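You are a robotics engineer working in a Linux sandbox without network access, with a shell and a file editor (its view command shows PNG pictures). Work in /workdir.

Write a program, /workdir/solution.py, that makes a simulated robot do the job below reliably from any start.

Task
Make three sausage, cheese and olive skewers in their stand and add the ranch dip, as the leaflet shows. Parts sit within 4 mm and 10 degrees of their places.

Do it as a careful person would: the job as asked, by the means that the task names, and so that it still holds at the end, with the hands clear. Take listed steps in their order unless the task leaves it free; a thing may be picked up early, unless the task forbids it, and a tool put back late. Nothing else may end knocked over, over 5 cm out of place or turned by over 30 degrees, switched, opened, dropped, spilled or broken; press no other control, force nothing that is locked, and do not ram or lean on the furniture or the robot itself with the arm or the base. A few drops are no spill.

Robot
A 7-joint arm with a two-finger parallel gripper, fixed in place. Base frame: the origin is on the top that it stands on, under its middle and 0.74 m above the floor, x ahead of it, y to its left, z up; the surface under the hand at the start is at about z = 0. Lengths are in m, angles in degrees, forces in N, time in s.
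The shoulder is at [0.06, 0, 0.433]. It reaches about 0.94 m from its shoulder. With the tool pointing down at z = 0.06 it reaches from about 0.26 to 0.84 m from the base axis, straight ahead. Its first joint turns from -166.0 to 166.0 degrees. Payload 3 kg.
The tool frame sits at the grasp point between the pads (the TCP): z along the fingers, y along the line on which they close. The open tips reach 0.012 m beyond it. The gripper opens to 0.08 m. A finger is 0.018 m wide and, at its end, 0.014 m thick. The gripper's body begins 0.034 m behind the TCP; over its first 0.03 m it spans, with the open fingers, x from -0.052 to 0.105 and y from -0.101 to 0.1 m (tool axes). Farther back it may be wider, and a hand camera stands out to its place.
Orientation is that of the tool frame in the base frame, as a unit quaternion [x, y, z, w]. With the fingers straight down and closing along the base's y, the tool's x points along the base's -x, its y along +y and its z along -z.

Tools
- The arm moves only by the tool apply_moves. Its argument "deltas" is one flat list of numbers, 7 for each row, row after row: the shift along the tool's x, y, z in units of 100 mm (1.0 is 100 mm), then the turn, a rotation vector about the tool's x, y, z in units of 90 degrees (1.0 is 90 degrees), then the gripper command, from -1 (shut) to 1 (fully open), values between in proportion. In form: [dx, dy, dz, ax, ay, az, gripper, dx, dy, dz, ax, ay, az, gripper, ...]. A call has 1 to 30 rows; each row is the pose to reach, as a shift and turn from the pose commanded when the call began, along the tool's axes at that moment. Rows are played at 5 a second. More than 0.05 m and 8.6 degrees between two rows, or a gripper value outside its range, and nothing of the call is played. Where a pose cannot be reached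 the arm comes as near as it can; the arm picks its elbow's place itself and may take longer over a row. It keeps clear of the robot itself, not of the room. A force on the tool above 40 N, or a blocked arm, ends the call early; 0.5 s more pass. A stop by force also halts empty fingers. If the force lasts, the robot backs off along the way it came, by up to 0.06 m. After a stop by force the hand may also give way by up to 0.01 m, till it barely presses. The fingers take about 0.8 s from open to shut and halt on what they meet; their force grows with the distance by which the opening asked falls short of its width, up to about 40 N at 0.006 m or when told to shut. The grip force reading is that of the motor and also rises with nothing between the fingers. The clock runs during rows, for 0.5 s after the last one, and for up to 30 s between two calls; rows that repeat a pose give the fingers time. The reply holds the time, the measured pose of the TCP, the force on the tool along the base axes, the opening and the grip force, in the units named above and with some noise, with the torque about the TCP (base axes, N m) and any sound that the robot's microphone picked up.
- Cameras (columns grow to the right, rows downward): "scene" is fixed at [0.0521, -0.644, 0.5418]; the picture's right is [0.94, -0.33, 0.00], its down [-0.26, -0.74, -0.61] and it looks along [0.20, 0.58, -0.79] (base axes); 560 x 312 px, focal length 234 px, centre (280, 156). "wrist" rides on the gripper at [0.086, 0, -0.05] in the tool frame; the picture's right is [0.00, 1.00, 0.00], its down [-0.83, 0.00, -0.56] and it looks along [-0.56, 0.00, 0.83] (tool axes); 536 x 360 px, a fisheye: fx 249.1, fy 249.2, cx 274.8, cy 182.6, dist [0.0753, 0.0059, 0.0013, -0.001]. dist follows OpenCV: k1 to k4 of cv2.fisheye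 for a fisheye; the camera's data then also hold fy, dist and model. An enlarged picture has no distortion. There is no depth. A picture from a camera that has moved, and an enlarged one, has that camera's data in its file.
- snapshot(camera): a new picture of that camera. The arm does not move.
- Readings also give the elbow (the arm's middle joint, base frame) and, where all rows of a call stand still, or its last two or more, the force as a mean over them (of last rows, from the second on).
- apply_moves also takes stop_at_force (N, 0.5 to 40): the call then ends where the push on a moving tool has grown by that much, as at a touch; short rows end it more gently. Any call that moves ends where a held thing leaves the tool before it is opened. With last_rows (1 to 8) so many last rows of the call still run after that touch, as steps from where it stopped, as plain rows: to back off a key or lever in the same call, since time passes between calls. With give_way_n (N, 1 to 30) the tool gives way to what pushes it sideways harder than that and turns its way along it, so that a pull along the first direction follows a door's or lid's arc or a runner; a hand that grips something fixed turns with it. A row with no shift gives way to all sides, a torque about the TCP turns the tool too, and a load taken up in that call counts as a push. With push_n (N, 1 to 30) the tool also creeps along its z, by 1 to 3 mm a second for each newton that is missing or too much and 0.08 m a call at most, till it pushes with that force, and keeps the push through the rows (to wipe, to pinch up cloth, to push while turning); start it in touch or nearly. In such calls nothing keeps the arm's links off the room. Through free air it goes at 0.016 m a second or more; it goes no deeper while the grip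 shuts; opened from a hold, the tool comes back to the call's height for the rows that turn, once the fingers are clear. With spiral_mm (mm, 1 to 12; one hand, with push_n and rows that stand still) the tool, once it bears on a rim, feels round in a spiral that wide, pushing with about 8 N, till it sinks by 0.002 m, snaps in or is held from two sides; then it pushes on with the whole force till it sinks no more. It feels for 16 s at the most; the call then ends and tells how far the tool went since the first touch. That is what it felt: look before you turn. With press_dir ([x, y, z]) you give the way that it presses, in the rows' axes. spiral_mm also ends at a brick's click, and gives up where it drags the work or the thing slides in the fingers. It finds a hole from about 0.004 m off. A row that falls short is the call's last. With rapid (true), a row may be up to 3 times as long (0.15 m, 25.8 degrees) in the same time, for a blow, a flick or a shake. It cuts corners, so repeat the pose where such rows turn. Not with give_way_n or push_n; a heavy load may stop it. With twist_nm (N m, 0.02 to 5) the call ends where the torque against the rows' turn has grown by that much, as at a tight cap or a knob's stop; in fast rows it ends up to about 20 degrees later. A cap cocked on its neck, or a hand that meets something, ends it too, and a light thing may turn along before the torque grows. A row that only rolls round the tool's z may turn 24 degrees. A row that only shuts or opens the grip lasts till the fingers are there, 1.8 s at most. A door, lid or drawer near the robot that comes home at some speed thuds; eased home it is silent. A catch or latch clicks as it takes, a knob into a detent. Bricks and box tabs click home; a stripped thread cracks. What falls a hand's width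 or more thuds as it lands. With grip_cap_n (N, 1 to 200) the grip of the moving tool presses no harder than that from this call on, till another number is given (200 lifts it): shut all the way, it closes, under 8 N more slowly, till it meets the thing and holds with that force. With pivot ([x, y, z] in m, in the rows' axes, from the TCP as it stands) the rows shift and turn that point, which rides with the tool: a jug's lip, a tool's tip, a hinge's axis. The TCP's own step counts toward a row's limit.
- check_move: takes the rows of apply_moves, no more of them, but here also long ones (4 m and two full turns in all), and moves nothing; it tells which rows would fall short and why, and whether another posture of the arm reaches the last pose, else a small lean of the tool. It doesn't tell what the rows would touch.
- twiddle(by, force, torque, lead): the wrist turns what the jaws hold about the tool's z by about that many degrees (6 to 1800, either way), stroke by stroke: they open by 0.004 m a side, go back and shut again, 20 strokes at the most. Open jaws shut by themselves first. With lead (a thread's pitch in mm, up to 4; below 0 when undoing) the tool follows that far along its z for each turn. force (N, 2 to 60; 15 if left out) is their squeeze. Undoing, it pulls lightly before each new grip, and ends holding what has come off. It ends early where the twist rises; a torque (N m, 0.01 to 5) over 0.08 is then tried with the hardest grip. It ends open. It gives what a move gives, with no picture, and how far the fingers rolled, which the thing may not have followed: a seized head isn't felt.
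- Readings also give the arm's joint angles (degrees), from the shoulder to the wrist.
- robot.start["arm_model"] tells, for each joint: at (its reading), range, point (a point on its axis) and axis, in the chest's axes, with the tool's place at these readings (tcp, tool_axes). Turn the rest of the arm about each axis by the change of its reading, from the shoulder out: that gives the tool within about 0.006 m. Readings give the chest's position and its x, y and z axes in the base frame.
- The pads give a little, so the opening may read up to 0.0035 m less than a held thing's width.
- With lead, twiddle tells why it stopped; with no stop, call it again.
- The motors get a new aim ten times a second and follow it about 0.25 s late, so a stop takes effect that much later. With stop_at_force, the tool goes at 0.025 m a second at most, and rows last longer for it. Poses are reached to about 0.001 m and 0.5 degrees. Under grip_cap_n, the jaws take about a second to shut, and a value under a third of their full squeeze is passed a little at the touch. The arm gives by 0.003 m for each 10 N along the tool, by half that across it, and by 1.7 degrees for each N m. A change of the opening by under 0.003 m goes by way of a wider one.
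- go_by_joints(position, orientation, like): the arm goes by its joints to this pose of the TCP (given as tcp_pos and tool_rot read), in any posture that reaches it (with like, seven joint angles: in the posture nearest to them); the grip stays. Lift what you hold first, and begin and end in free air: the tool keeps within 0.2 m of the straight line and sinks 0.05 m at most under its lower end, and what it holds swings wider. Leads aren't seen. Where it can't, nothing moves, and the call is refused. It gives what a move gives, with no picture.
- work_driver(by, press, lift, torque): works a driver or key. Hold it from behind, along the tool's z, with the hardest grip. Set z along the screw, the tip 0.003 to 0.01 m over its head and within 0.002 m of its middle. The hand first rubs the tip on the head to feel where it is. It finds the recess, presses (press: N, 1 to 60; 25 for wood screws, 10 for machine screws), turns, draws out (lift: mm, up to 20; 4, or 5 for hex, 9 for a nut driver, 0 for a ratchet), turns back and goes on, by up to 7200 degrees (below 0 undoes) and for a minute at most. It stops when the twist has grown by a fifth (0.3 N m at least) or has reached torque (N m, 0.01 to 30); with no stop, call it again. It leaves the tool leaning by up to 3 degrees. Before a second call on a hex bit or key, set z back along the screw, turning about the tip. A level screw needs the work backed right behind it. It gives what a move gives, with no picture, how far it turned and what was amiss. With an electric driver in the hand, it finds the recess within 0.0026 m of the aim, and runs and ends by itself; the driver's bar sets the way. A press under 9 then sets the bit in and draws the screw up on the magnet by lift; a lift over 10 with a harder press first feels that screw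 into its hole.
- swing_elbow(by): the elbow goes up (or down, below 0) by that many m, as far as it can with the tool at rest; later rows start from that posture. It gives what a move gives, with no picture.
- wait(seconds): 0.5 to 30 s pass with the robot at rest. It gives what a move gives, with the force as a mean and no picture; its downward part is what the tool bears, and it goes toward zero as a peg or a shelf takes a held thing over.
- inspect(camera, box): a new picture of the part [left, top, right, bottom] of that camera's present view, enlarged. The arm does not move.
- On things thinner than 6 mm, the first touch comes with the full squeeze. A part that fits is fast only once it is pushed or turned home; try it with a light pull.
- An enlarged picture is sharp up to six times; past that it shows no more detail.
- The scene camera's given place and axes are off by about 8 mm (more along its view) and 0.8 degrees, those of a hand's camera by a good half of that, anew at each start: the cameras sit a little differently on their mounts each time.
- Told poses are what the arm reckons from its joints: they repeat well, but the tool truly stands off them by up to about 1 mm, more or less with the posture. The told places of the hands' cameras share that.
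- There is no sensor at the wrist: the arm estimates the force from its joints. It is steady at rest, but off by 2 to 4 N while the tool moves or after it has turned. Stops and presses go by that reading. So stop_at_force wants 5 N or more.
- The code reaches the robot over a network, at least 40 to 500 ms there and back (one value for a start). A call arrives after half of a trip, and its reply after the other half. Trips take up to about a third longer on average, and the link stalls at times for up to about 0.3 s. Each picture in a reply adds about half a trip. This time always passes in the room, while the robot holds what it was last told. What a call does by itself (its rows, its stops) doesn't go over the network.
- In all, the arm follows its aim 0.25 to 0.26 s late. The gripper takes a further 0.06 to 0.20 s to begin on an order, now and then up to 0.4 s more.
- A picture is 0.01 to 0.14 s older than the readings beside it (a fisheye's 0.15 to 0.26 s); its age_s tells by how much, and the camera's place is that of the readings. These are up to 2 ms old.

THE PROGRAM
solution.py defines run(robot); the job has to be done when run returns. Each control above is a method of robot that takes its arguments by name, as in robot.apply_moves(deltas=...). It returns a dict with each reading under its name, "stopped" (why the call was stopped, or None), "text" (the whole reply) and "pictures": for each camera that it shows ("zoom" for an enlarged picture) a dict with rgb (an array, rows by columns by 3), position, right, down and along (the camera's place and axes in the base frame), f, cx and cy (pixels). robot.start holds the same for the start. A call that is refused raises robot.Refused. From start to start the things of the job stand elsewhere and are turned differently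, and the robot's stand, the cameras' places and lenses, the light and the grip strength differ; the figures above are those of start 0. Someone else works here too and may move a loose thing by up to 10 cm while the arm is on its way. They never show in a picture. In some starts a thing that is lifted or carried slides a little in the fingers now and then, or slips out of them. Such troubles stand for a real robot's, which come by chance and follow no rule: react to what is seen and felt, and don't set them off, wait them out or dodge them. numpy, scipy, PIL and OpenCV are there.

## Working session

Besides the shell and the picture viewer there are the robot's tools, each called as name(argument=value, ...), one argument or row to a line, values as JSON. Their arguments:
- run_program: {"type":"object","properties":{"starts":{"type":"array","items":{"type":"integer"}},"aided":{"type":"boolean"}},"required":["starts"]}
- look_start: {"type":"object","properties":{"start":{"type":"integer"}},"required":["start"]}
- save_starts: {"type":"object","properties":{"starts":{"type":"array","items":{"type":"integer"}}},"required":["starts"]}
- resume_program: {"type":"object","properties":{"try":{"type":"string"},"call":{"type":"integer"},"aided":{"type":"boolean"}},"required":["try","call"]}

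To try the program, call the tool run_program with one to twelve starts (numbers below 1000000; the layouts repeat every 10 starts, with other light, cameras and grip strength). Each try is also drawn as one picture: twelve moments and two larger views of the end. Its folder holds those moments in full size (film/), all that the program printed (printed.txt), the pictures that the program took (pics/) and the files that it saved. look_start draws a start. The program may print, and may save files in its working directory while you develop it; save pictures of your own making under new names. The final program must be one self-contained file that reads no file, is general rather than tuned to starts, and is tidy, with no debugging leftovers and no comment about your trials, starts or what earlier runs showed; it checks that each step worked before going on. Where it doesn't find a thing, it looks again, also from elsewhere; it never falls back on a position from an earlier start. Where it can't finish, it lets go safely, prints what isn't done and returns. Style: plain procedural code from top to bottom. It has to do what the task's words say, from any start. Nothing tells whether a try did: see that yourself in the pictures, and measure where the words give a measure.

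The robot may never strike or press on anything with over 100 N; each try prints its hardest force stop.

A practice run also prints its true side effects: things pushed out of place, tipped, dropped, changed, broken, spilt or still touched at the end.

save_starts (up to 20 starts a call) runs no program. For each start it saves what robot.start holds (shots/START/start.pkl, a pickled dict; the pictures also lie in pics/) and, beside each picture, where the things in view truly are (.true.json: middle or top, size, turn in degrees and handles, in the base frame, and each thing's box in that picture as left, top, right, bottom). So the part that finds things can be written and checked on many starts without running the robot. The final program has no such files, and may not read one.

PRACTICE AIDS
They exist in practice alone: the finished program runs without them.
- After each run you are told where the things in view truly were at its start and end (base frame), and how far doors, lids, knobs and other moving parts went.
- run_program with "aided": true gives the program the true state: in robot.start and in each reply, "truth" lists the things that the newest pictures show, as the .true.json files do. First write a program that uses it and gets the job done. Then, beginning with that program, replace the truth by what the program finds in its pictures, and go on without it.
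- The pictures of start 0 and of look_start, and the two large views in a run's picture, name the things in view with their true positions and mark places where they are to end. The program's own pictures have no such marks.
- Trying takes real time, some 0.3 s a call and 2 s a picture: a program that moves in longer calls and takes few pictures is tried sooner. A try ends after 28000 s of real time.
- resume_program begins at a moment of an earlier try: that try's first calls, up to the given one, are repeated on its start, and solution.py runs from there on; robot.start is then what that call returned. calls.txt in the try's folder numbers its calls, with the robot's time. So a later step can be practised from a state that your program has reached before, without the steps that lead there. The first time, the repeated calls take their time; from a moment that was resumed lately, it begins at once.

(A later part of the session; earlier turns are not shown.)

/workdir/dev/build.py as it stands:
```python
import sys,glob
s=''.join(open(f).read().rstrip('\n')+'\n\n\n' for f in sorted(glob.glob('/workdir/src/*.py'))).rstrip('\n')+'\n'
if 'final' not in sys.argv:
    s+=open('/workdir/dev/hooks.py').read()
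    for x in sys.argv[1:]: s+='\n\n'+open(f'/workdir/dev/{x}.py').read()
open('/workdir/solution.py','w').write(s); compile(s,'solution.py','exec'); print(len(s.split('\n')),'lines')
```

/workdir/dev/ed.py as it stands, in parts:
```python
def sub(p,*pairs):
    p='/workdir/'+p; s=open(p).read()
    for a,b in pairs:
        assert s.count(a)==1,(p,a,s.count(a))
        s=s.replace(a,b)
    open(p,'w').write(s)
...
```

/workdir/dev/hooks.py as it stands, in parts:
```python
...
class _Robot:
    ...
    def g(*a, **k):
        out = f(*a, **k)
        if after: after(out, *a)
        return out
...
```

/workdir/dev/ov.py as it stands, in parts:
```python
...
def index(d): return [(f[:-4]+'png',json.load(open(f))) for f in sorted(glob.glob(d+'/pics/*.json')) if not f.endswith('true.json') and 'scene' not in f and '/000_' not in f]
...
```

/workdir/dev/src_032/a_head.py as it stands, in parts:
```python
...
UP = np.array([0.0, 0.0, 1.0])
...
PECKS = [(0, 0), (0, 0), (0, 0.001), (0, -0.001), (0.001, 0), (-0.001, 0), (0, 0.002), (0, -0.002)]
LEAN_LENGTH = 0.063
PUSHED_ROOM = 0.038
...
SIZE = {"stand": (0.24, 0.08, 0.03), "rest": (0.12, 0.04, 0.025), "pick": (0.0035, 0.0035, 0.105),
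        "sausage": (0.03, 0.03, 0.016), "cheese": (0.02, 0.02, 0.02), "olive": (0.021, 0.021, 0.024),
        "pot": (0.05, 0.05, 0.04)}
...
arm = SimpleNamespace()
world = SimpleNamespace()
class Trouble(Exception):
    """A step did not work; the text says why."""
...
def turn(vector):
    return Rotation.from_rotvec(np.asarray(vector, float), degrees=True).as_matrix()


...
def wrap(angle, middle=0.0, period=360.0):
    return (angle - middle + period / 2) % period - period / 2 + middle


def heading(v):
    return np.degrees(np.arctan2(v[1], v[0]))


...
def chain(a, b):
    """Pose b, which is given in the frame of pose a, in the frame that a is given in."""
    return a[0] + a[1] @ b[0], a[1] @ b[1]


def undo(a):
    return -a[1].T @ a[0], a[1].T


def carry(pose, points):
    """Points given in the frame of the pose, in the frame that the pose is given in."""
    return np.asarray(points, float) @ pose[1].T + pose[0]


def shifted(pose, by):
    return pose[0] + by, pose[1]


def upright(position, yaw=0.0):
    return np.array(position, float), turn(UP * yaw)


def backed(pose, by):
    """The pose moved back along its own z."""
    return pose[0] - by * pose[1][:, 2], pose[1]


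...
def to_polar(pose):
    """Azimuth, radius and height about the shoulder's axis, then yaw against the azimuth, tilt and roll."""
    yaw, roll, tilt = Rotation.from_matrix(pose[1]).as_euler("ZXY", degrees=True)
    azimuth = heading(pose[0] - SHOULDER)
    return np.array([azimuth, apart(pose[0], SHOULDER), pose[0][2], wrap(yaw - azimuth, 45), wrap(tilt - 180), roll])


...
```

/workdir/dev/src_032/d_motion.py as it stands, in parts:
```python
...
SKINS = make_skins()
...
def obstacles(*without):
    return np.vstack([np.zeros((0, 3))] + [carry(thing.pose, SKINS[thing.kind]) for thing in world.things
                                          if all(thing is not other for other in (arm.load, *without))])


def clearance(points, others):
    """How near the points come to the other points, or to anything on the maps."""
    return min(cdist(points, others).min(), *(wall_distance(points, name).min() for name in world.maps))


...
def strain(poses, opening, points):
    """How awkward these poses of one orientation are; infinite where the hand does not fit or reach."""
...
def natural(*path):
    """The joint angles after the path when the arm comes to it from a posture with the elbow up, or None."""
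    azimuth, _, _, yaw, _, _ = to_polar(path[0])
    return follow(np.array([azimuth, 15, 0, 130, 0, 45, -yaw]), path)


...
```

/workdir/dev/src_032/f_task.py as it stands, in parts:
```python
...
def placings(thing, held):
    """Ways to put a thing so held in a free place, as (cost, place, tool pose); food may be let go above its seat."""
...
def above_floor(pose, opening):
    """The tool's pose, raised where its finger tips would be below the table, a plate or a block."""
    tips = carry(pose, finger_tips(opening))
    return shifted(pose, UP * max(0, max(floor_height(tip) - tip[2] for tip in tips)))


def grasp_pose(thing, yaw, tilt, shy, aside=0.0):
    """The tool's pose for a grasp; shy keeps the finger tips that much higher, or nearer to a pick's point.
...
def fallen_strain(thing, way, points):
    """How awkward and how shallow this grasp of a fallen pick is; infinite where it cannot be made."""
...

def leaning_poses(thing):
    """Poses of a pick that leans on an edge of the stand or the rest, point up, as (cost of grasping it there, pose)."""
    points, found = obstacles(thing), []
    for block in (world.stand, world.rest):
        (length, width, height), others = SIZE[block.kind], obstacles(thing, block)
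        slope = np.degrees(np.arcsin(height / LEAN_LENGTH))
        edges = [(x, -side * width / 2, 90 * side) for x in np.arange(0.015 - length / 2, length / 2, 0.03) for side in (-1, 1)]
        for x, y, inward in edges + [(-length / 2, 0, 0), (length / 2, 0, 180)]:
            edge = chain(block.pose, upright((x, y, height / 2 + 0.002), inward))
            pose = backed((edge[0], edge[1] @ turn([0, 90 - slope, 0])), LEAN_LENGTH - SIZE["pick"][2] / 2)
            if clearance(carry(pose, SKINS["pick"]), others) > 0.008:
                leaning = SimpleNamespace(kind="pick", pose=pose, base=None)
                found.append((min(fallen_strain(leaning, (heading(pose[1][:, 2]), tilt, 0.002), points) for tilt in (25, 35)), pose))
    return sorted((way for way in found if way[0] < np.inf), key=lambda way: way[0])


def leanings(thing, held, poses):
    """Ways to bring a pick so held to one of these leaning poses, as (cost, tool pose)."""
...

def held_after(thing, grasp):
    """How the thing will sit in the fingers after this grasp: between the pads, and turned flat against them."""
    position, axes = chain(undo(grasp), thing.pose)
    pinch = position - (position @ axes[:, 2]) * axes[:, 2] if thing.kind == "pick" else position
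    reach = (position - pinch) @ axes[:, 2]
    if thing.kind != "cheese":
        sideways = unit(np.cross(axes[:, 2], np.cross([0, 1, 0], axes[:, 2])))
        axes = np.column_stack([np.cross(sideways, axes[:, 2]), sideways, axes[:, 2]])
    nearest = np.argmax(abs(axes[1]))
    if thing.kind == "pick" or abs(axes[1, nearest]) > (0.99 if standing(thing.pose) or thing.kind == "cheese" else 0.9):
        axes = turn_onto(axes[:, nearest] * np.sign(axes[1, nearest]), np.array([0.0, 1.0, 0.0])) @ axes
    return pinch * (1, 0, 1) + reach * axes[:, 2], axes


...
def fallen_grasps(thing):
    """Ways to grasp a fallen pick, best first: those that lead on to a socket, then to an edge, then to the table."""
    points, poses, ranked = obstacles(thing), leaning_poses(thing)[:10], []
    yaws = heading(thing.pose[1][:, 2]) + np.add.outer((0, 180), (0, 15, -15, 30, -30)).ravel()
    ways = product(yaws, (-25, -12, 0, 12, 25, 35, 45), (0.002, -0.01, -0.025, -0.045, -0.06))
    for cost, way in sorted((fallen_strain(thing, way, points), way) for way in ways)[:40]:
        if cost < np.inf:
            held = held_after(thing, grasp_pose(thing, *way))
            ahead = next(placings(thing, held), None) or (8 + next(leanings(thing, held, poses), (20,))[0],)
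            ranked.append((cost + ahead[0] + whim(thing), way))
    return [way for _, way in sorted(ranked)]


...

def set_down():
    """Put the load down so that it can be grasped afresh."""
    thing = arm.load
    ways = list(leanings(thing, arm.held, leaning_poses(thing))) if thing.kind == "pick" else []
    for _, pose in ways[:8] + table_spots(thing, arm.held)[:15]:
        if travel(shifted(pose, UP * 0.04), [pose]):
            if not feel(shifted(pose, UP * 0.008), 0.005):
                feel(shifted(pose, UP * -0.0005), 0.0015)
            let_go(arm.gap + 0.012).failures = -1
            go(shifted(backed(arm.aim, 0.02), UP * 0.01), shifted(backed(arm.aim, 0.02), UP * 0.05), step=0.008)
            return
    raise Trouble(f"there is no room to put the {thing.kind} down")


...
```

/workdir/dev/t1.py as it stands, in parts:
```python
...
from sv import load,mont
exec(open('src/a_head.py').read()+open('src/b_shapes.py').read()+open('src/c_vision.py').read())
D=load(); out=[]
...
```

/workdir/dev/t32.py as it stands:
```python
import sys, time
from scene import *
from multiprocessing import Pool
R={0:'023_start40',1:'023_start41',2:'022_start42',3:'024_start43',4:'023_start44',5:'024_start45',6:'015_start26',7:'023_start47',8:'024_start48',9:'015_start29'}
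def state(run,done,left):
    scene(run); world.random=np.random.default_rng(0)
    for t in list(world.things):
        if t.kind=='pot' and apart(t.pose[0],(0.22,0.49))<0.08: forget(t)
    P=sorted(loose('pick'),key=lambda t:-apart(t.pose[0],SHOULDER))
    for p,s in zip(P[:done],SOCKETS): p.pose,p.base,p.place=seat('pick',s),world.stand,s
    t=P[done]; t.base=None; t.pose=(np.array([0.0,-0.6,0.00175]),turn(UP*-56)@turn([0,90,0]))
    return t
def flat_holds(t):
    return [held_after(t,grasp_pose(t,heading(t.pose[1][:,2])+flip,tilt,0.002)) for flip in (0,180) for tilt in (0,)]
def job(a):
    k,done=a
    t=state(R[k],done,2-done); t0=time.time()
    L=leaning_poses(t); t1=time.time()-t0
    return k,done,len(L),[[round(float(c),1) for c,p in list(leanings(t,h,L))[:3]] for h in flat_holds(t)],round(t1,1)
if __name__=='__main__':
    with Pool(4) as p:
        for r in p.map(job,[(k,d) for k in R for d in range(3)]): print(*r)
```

```bash
cd /workdir; python3 - <<'E'
import sys; sys.path.insert(0,'dev')
from ed import *
block('src/f_task.py','def leaning_poses(thing):','def held_after(','''def propped_poses(thing):
    """Poses in which a pick can be grasped near its point from aslant, as (cost of that grasp, pose), best first.

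    It either leans on an edge of the stand or the rest, point up, or lies on top with its point jutting over the edge.
    """
    points, found = obstacles(thing), []
    for block in (world.stand, world.rest):
        (length, width, height), others = SIZE[block.kind], obstacles(thing, block)
        slope = np.degrees(np.arcsin(height / LEAN_LENGTH))
        edges = [(x, -side * width / 2, 90 * side) for x in np.arange(0.015 - length / 2, length / 2 - 0.01, 0.015) for side in (-1, 1)]
        for x, y, inward in edges + [(-length / 2, 0, 0), (length / 2, 0, 180)]:
            edge = chain(block.pose, upright((x, y, height / 2 + 0.002), inward))
            leaning = backed((edge[0], edge[1] @ turn([0, 90 - slope, 0])), LEAN_LENGTH - SIZE["pick"][2] / 2)
            jutting = backed((edge[0], edge[1] @ turn([0, -90, 0])), JUT_BALANCE)
            for pose, tilts in ((leaning, (25, 35)), (jutting, (45, 52))):
                if clearance(carry(pose, SKINS["pick"]), others) > 0.008:
                    pick = SimpleNamespace(kind="pick", pose=pose, base=None)
                    found.append((min(fallen_strain(pick, (heading(pose[1][:, 2]), tilt, 0.002), points) for tilt in tilts), pose))
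    return sorted((way for way in found if way[0] < np.inf), key=lambda way: way[0])


def proppings(thing, held, poses):
    """Ways to bring a pick so held to one of these propped poses, as (cost, tool pose)."""
    points, ways = obstacles(thing), []
    for later, propped in poses:
        for flip in (0, 180):
            pose = chain(chain(propped, upright((0, 0, 0), flip)), undo(held))
            raised = above_floor(pose, 0)
            if pose[1][2, 2] < 0 and raised[0][2] < pose[0][2] + 0.004:
                ways.append((later + strain([shifted(raised, UP * rise) for rise in (0.003, 0.04)], 0.014, points), raised))
    return (way for way in sorted(ways, key=lambda way: way[0]) if way[0] < np.inf and natural(way[1]) is not None)


''')
sub('src/f_task.py',("leaning_poses(thing)[:10]","propped_poses(thing)[:20]"),("next(leanings(","next(proppings("),("list(leanings(thing, arm.held, leaning_poses(thing)))","list(proppings(thing, arm.held, propped_poses(thing)))"),
("(-25, -12, 0, 12, 25, 35, 45), (0.002","(-25, -12, 0, 12, 25, 35, 45, 52), (0.002"))
sub('src/a_head.py',("LEAN_LENGTH = 0.063","LEAN_LENGTH, JUT_BALANCE = 0.063, 0.016"))
E
grep -n "def held_after" -B4 src/f_task.py; python3 dev/build.py final; cd dev; python3 - <<'E'
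s=open('t32.py').read()
s=s.replace('leaning_poses','propped_poses').replace('leanings','proppings')
s=s[:s.index("    return k,done")]+'''    flat=lambda p: 'J' if abs(p[1][2,2])<0.1 else 'L'
    out=[]
    for h in flat_holds(t):
        W=list(proppings(t,h,L)); out.append(''.join(flat(chain(p,h)) for c,p in W[:12])+(' %.1f'%W[0][0] if W else ''))
    h=flat_holds(t)[0]; W=list(proppings(t,h,L)); res=[]
    for kind in 'LJ':
        w=[p for c,p in W if flat(chain(p,h))==kind]
        if w:
            t.pose=chain(w[0],h); t0=time.time(); g=fallen_grasps(t)
            pl=next(placings(t,held_after(t,grasp_pose(t,*g[0]))),None) if g else None
            res.append((kind,g and (round(float(wrap(g[0][0]-heading(t.pose[1][:,2])))),*g[0][1:]),pl and (round(float(pl[0]),1),round(to_polar(pl[2])[4])),round(time.time()-t0)))
    return k,done,len(L),out,round(t1,1),res
'''+s[s.index("if __name__"):].replace('Pool(4)','Pool(2)')
open('t32.py','w').write(s)
E
time python3 t32.py
```

```text
103-                ways.append((later + strain([shifted(raised, UP * rise) for rise in (0.003, 0.04)], 0.014, points), raised))
104-    return (way for way in sorted(ways, key=lambda way: way[0]) if way[0] < np.inf and natural(way[1]) is not None)
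105-
106-
107:def held_after(thing, grasp):
1926 lines
0 0 35 ['JJJJJJJJJJJL 4.2', 'JJJJJJJJJJJJ 4.4'] 0.9 [('L', (0, 35, -0.01), (0.4, -27), 6), ('J', (0, 45, 0.002), (1.3, -45), 6)]
0 1 33 ['JJJJJJJJJJJL 4.2', 'JJJJJJJJJJJJ 4.4'] 0.9 [('L', (0, 35, -0.01), (0.4, -27), 5), ('J', (0, 45, 0.002), (1.3, -45), 6)]
0 2 42 ['JJJJJJJJLJJJ 4.2', 'JJJJJJJJJJJJ 4.5'] 1.2 [('L', (0, 25, -0.01), (0.8, -37), 5), ('J', (0, 45, 0.002), (1.3, -45), 5)]
1 0 15 ['LLLLLLLLJ 4.6', ''] 0.4 [('L', (0, 25, 0.002), (0.9, -37), 4), ('J', (0, 45, 0.002), (1.3, -45), 2)]
1 1 11 ['LLLLLJJLJJJ 4.6', 'J 6.6'] 0.5 [('L', (0, 25, 0.002), (0.9, -37), 4), ('J', (0, 45, 0.002), (1.3, -45), 2)]
1 2 13 ['LLJLLJJ 4.8', 'J 6.6'] 0.5 [('L', (0, 25, 0.002), (0.9, -37), 4), ('J', (0, 45, 0.002), (1.3, -45), 3)]
2 0 4 ['JJ 5.8', ''] 0.3 [('J', (0, 45, 0.002), (1.3, -45), 2)]
2 1 6 ['JJJJJJ 5.5', 'J 4.5'] 0.4 [('J', (0, 45, 0.002), (1.3, -45), 3)]
2 2 10 ['JLLLJJJ 4.3', 'J 4.5'] 0.4 [('L', (0, 35, -0.01), (0.6, -32), 5), ('J', (0, 45, 0.002), (1.3, -45), 4)]
3 0 22 ['JJJJJJJLLJLJ 4.4', 'JJJJJJLLLJJJ 4.4'] 0.7 [('L', (-180, -25, 0.002), (0.8, 37), 5), ('J', (0, 45, 0.002), (1.4, -45), 5)]
3 1 20 ['JJJJLJJJLJJJ 4.4', 'JJLJJJJJLLJJ 4.4'] 0.5 [('L', (-180, -25, 0.002), (0.9, 37), 5), ('J', (0, 45, 0.002), (1.5, -45), 5)]
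3 2 17 ['JJJJJJJJJJJJ 4.4', 'JJJJJJJJJJJJ 4.4'] 0.5 [('J', (0, 45, 0.002), (1.5, -45), 4)]
4 0 20 ['LLLLLLLLLJJJ 4.6', 'JJ 5.2'] 0.4 [('L', (0, 25, 0.002), (0.8, -37), 5), ('J', (0, 45, 0.002), (1.3, -45), 3)]
4 1 11 ['LLLLLJLJJJJ 4.6', 'JJJ 4.6'] 0.4 [('L', (0, 25, -0.01), (0.9, -37), 4), ('J', (0, 45, 0.002), (1.3, -45), 3)]
4 2 10 ['JLLJJLLJ 4.3', 'JJJJ 4.6'] 0.4 [('L', (0, 25, -0.01), (0.9, -37), 4), ('J', (0, 45, 0.002), (1.3, -45), 3)]
5 0 15 ['LLLLLL 4.6', ''] 0.5 [('L', (0, 25, 0.002), (0.9, -37), 4)]
5 1 9 ['LLLJL 4.7', 'J 4.8'] 0.4 [('L', (0, 25, 0.002), (0.9, -37), 4), ('J', (0, 45, 0.002), (1.3, -45), 3)]
5 2 10 ['JLLLL 4.5', 'J 4.8'] 0.4 [('L', (0, 35, -0.01), (0.7, -32), 4), ('J', (0, 45, 0.002), (1.3, -45), 3)]
6 0 4 ['', ''] 0.3 []
6 1 5 ['J 7.7', 'J 6.3'] 0.3 [('J', (0, 45, 0.002), (1.5, -45), 3)]
6 2 1 ['J 6.0', 'J 6.3'] 0.3 [('J', (0, 52, 0.002), (3.5, -38), 2)]
7 0 11 ['LLJLJ 4.6', 'JJ 5.1'] 0.4 [('L', (0, 25, 0.002), (0.9, -37), 4), ('J', (0, 45, 0.002), (1.3, -45), 2)]
7 1 6 ['LLJJJL 4.6', 'JJJ 5.0'] 0.4 [('L', (0, 25, 0.002), (0.9, -37), 3), ('J', (0, 45, 0.002), (1.3, -45), 2)]
7 2 12 ['JJLJLLLLLL 4.9', 'JJJ 4.6'] 0.5 [('L', (0, 25, 0.002), (0.9, -37), 4), ('J', (0, 45, 0.002), (1.3, -45), 3)]
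8 0 13 ['LLLLJJL 4.6', 'JJ 5.2'] 0.4 [('L', (0, 25, 0.002), (0.8, -37), 4), ('J', (0, 45, 0.002), (1.3, -45), 3)]
8 1 9 ['LLLJJJJJJ 4.6', 'JJJJJJ 5.2'] 0.4 [('L', (0, 25, 0.002), (0.9, -37), 4), ('J', (0, 45, 0.002), (1.3, -45), 3)]
8 2 20 ['LLJLLLJJJJJL 4.6', 'JJJJJJJLLLLL 4.8'] 0.6 [('L', (0, 25, 0.002), (0.9, -37), 5), ('J', (0, 45, 0.002), (1.3, -45), 5)]
9 0 41 ['JJJJJJJJLLLL 4.2', 'JJLLLLLLLLLL 4.6'] 0.9 [('L', (0, 35, -0.01), (0.4, -27), 6), ('J', (0, 45, 0.002), (1.3, -45), 5)]
9 1 28 ['JJJJJJJJJJJJ 4.5', 'JJJJLJJLJJJL 4.5'] 0.8 [('J', (0, 45, 0.002), (1.3, -45), 5)]
9 2 33 ['JJJJJJJLLLLL 4.3', 'JJJJJJJJJJLL 4.6'] 1.0 [('L', (0, 35, -0.01), (0.7, -32), 6), ('J', (0, 45, 0.002), (1.5, -45), 6)]
real	1m57.610s
user	3m49.637s
sys	0m2.335s
```

```bash
cd /workdir; python3 - <<'E'
import sys; sys.path.insert(0,'dev')
from ed import *
sub('src/f_task.py',("""        set_down()
    raise Trouble(f"no good hold""","""        set_down()
    thing.failures = 2
    raise Trouble(f"no good hold"""))
E
cat dev/x_picks.py dev/x_inject.py
```

```text
ORDER = ('pick',); _DROP.kinds = ('pick',)
review = lambda: None
# ---- dev: open the fingers in mid-carry
_DROP = SimpleNamespace(kinds=ORDER[:4], done=[], rng=None, chance=1.0, limit=99)
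_glide0 = glide


def glide(path, step=0.04, **options):
    callers = [f.name for f in _tb.extract_stack()]
    if arm.load and arm.load.kind in _DROP.kinds and 'carry_over' in callers and 'travel' in callers and 'look_at' not in callers and len(_DROP.done) < _DROP.limit:
        key = (arm.load.kind, len(free_places(arm.load.kind)))
        if _DROP.rng is None: _DROP.rng = np.random.default_rng(int(abs(arm.mount[0][0]) * 1e7))
        if key not in _DROP.done or getattr(_DROP, 'always', False):
            _DROP.done.append(key)
            if _DROP.rng.random() < _DROP.chance:
                cut = max(1, int(_DROP.rng.uniform(0.1, 0.85) * len(path)))
                _glide0(path[:cut], step)
                thing, arm.load = arm.load, None
                arm.opening = min(arm.gap + 0.015, 0.08)
                _glide0(path[cut:cut + 2] or path[-1:], step)
                _log('INJECTED DROP', thing.kind, np.round(arm.pose[0], 3))
                arm.load, arm.opening = thing, 0
                play([arm.aim] * 6)
    return _glide0(path, step, **options)
```

```bash
cd /workdir; python3 dev/build.py x_inject x_picks
```

```text
2056 lines
```

run_program(
  starts=[72,76,70],
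  aided=true,
)

```text
start 72: the program ran to its end; ended at 887 s after 430 calls; force stops 1, the hardest at 40 N; side effects: none; picture: runs/033_start72/film.png
truly, at the start (base frame, m): skewer stand middle [0.387, -0.317, 0.015], turned -90.0 degrees; sausage slice middle [0.14, -0.171, 0.008], turned 16.0 degrees; cheese cube middle [0.295, -0.351, 0.01], turned -64.0 degrees; green olive middle [0.128, -0.312, 0.012], turned 88.0 degrees; steel pick middle [0.195, -0.274, 0.058], turned -97.0 degrees; sausage slice middle [0.251, -0.111, 0.015], turned -129.0 degrees; cheese cube middle [0.256, -0.434, 0.01], turned 72.0 degrees; green olive middle [0.434, -0.48, 0.019], turned -174.0 degrees; steel pick middle [0.19, -0.313, 0.058], turned -97.0 degrees; sausage slice middle [0.293, -0.279, 0.008], turned -5.0 degrees; cheese cube middle [0.267, -0.163, 0.017], turned -176.0 degrees; green olive middle [0.393, -0.459, 0.01], turned 3.0 degrees; steel pick middle [0.185, -0.353, 0.058], turned -97.0 degrees; ranch pot middle [0.273, -0.601, 0.02], turned -125.0 degrees; skewer leaflet middle [0.57, -0.297, 0.133], turned -92.0 degrees; narrow tasting plate middle [0.34, -0.512, 0.004], turned -90.0 degrees
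truly, at the end (base frame, m): skewer stand middle [0.386, -0.317, 0.015], turned -90.0 degrees; sausage slice middle [0.14, -0.171, 0.008], turned 16.0 degrees; cheese cube middle [0.295, -0.352, 0.01], turned -65.0 degrees; green olive middle [0.128, -0.312, 0.012], turned 88.0 degrees; steel pick middle [0.387, -0.341, 0.061], turned 102.0 degrees; sausage slice middle [0.251, -0.111, 0.015], turned -129.0 degrees; cheese cube middle [0.256, -0.434, 0.01], turned 72.0 degrees; green olive middle [0.434, -0.48, 0.019], turned -174.0 degrees; steel pick middle [0.386, -0.287, 0.061], turned 20.0 degrees; sausage slice middle [0.293, -0.279, 0.008], turned -5.0 degrees; cheese cube middle [0.267, -0.163, 0.017], turned -176.0 degrees; green olive middle [0.393, -0.459, 0.01], turned 3.0 degrees; steel pick middle [0.386, -0.233, 0.061], turned -48.0 degrees; ranch pot middle [0.273, -0.601, 0.02], turned -125.0 degrees; skewer leaflet middle [0.57, -0.297, 0.133], turned -92.0 degrees; narrow tasting plate middle [0.34, -0.512, 0.004], turned -90.0 degrees
60 Trouble: the pick left the fingers.
185 Trouble: the pick left the fingers.
343 Trouble: the pick left the fingers.
430 The three skewers and the dip are in the stand.

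start 76: the program ran to its end; ended at 1603 s after 787 calls; force stops 3, the hardest at 40 N; side effects: none; picture: runs/033_start76/film.png
truly, at the start (base frame, m): skewer stand middle [0.237, 0.26, 0.015], turned -178.0 degrees; sausage slice middle [0.047, 0.26, 0.015], turned 67.0 degrees; cheese cube middle [0.233, 0.029, 0.01], turned 1.0 degrees; green olive middle [0.505, 0.371, 0.012], turned -115.0 degrees; steel pick middle [0.249, 0.156, 0.058], turned 8.0 degrees; sausage slice middle [0.304, 0.438, 0.008], turned -40.0 degrees; cheese cube middle [0.224, 0.366, 0.01], turned -78.0 degrees; green olive middle [0.286, 0.376, 0.012], turned 171.0 degrees; steel pick middle [0.289, 0.161, 0.058], turned 8.0 degrees; sausage slice middle [0.161, 0.391, 0.008], turned 20.0 degrees; cheese cube middle [-0.043, 0.434, 0.01], turned 5.0 degrees; green olive middle [0.503, 0.269, 0.012], turned 106.0 degrees; steel pick middle [0.328, 0.167, 0.058], turned 8.0 degrees; ranch pot middle [0.316, 0.04, 0.02], turned -69.0 degrees; narrow tasting plate middle [0.412, 0.34, 0.004], turned 0.0 degrees; skewer leaflet middle [0.22, 0.584, 0.133], turned 0.0 degrees
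truly, at the end (base frame, m): skewer stand middle [0.237, 0.286, 0.015], turned 178.0 degrees; sausage slice middle [0.047, 0.26, 0.015], turned 67.0 degrees; green olive middle [0.505, 0.371, 0.012], turned -115.0 degrees; steel pick middle [0.269, 0.287, 0.061], turned 89.0 degrees; sausage slice middle [0.304, 0.438, 0.008], turned -40.0 degrees; cheese cube middle [0.224, 0.366, 0.01], turned -78.0 degrees; green olive middle [0.286, 0.376, 0.012], turned 171.0 degrees; steel pick middle [0.323, 0.285, 0.061], turned 57.0 degrees; sausage slice middle [0.161, 0.391, 0.008], turned 20.0 degrees; cheese cube middle [-0.043, 0.434, 0.01], turned 5.0 degrees; green olive middle [0.503, 0.269, 0.012], turned 106.0 degrees; steel pick middle [0.212, 0.287, 0.061], turned 98.0 degrees; pick rest middle [0.29, 0.135, 0.013], turned 16.0 degrees; long tasting plate middle [0.016, 0.269, 0.004], turned -16.0 degrees; narrow tasting plate middle [0.412, 0.34, 0.004], turned 0.0 degrees; skewer leaflet middle [0.22, 0.584, 0.133], turned 0.0 degrees
61 Trouble: the pick left the fingers.
203 Trouble: the pick is not where it was.
362 Trouble: no good hold of the pick was found.
406 Trouble: the pick left the fingers.
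615 Trouble: the pick left the fingers.
657 Trouble: there was no room to grasp the pick.
692 Trouble: there was no room to grasp the pick.
787 The three skewers and the dip are in the stand.

start 70: the program ran to its end; ended at 754 s after 374 calls; force stops 0; side effects: none; picture: runs/033_start70/film.png
truly, at the start (base frame, m): skewer stand middle [0.335, -0.388, 0.015], turned -177.0 degrees; sausage slice middle [0.065, -0.387, 0.008], turned 5.0 degrees; cheese cube middle [0.41, -0.269, 0.01], turned -85.0 degrees; green olive middle [0.335, -0.586, 0.012], turned 163.0 degrees; sausage slice middle [0.373, -0.107, 0.015], turned 78.0 degrees; cheese cube middle [0.106, -0.452, 0.01], turned 40.0 degrees; green olive middle [0.135, -0.175, 0.012], turned -4.0 degrees; sausage slice middle [0.436, -0.144, 0.008], turned -41.0 degrees; cheese cube middle [0.281, -0.194, 0.01], turned -26.0 degrees; green olive middle [0.286, -0.277, 0.012], turned 100.0 degrees; ranch pot middle [0.18, -0.564, 0.02], turned 29.0 degrees; brass thumb screw middle [0.395, 0.025, 0.024], turned 90.0 degrees; skewer leaflet middle [0.576, -0.305, 0.133], turned -92.0 degrees; lifting knob middle [0.335, 0.025, 0.023], turned 90.0 degrees; long tasting plate middle [0.305, -0.105, 0.004], turned -90.0 degrees; lever grip middle [0.347, 0.099, 0.019], turned -90.0 degrees
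truly, at the end (base frame, m): skewer stand middle [0.335, -0.388, 0.015], turned -177.0 degrees; cheese cube middle [0.41, -0.269, 0.01], turned -85.0 degrees; green olive middle [0.335, -0.586, 0.012], turned 163.0 degrees; steel pick middle [0.31, -0.39, 0.061], turned -29.0 degrees; sausage slice middle [0.373, -0.107, 0.015], turned 78.0 degrees; green olive middle [0.135, -0.175, 0.012], turned -4.0 degrees; steel pick middle [0.365, -0.387, 0.061], turned 72.0 degrees; sausage slice middle [0.436, -0.144, 0.008], turned -41.0 degrees; cheese cube middle [0.281, -0.194, 0.01], turned -26.0 degrees; green olive middle [0.286, -0.277, 0.012], turned 100.0 degrees; steel pick middle [0.418, -0.384, 0.061], turned -179.0 degrees; narrow tasting plate middle [0.34, -0.512, 0.004], turned -90.0 degrees; pick rest middle [0.162, -0.289, 0.013], turned -82.0 degrees; skewer leaflet middle [0.576, -0.305, 0.133], turned -92.0 degrees; long tasting plate middle [0.305, -0.105, 0.004], turned -90.0 degrees
69 Trouble: the pick left the fingers.
191 Trouble: the pick left the fingers.
279 Trouble: the pick left the fingers.
374 The three skewers and the dip are in the stand.
```

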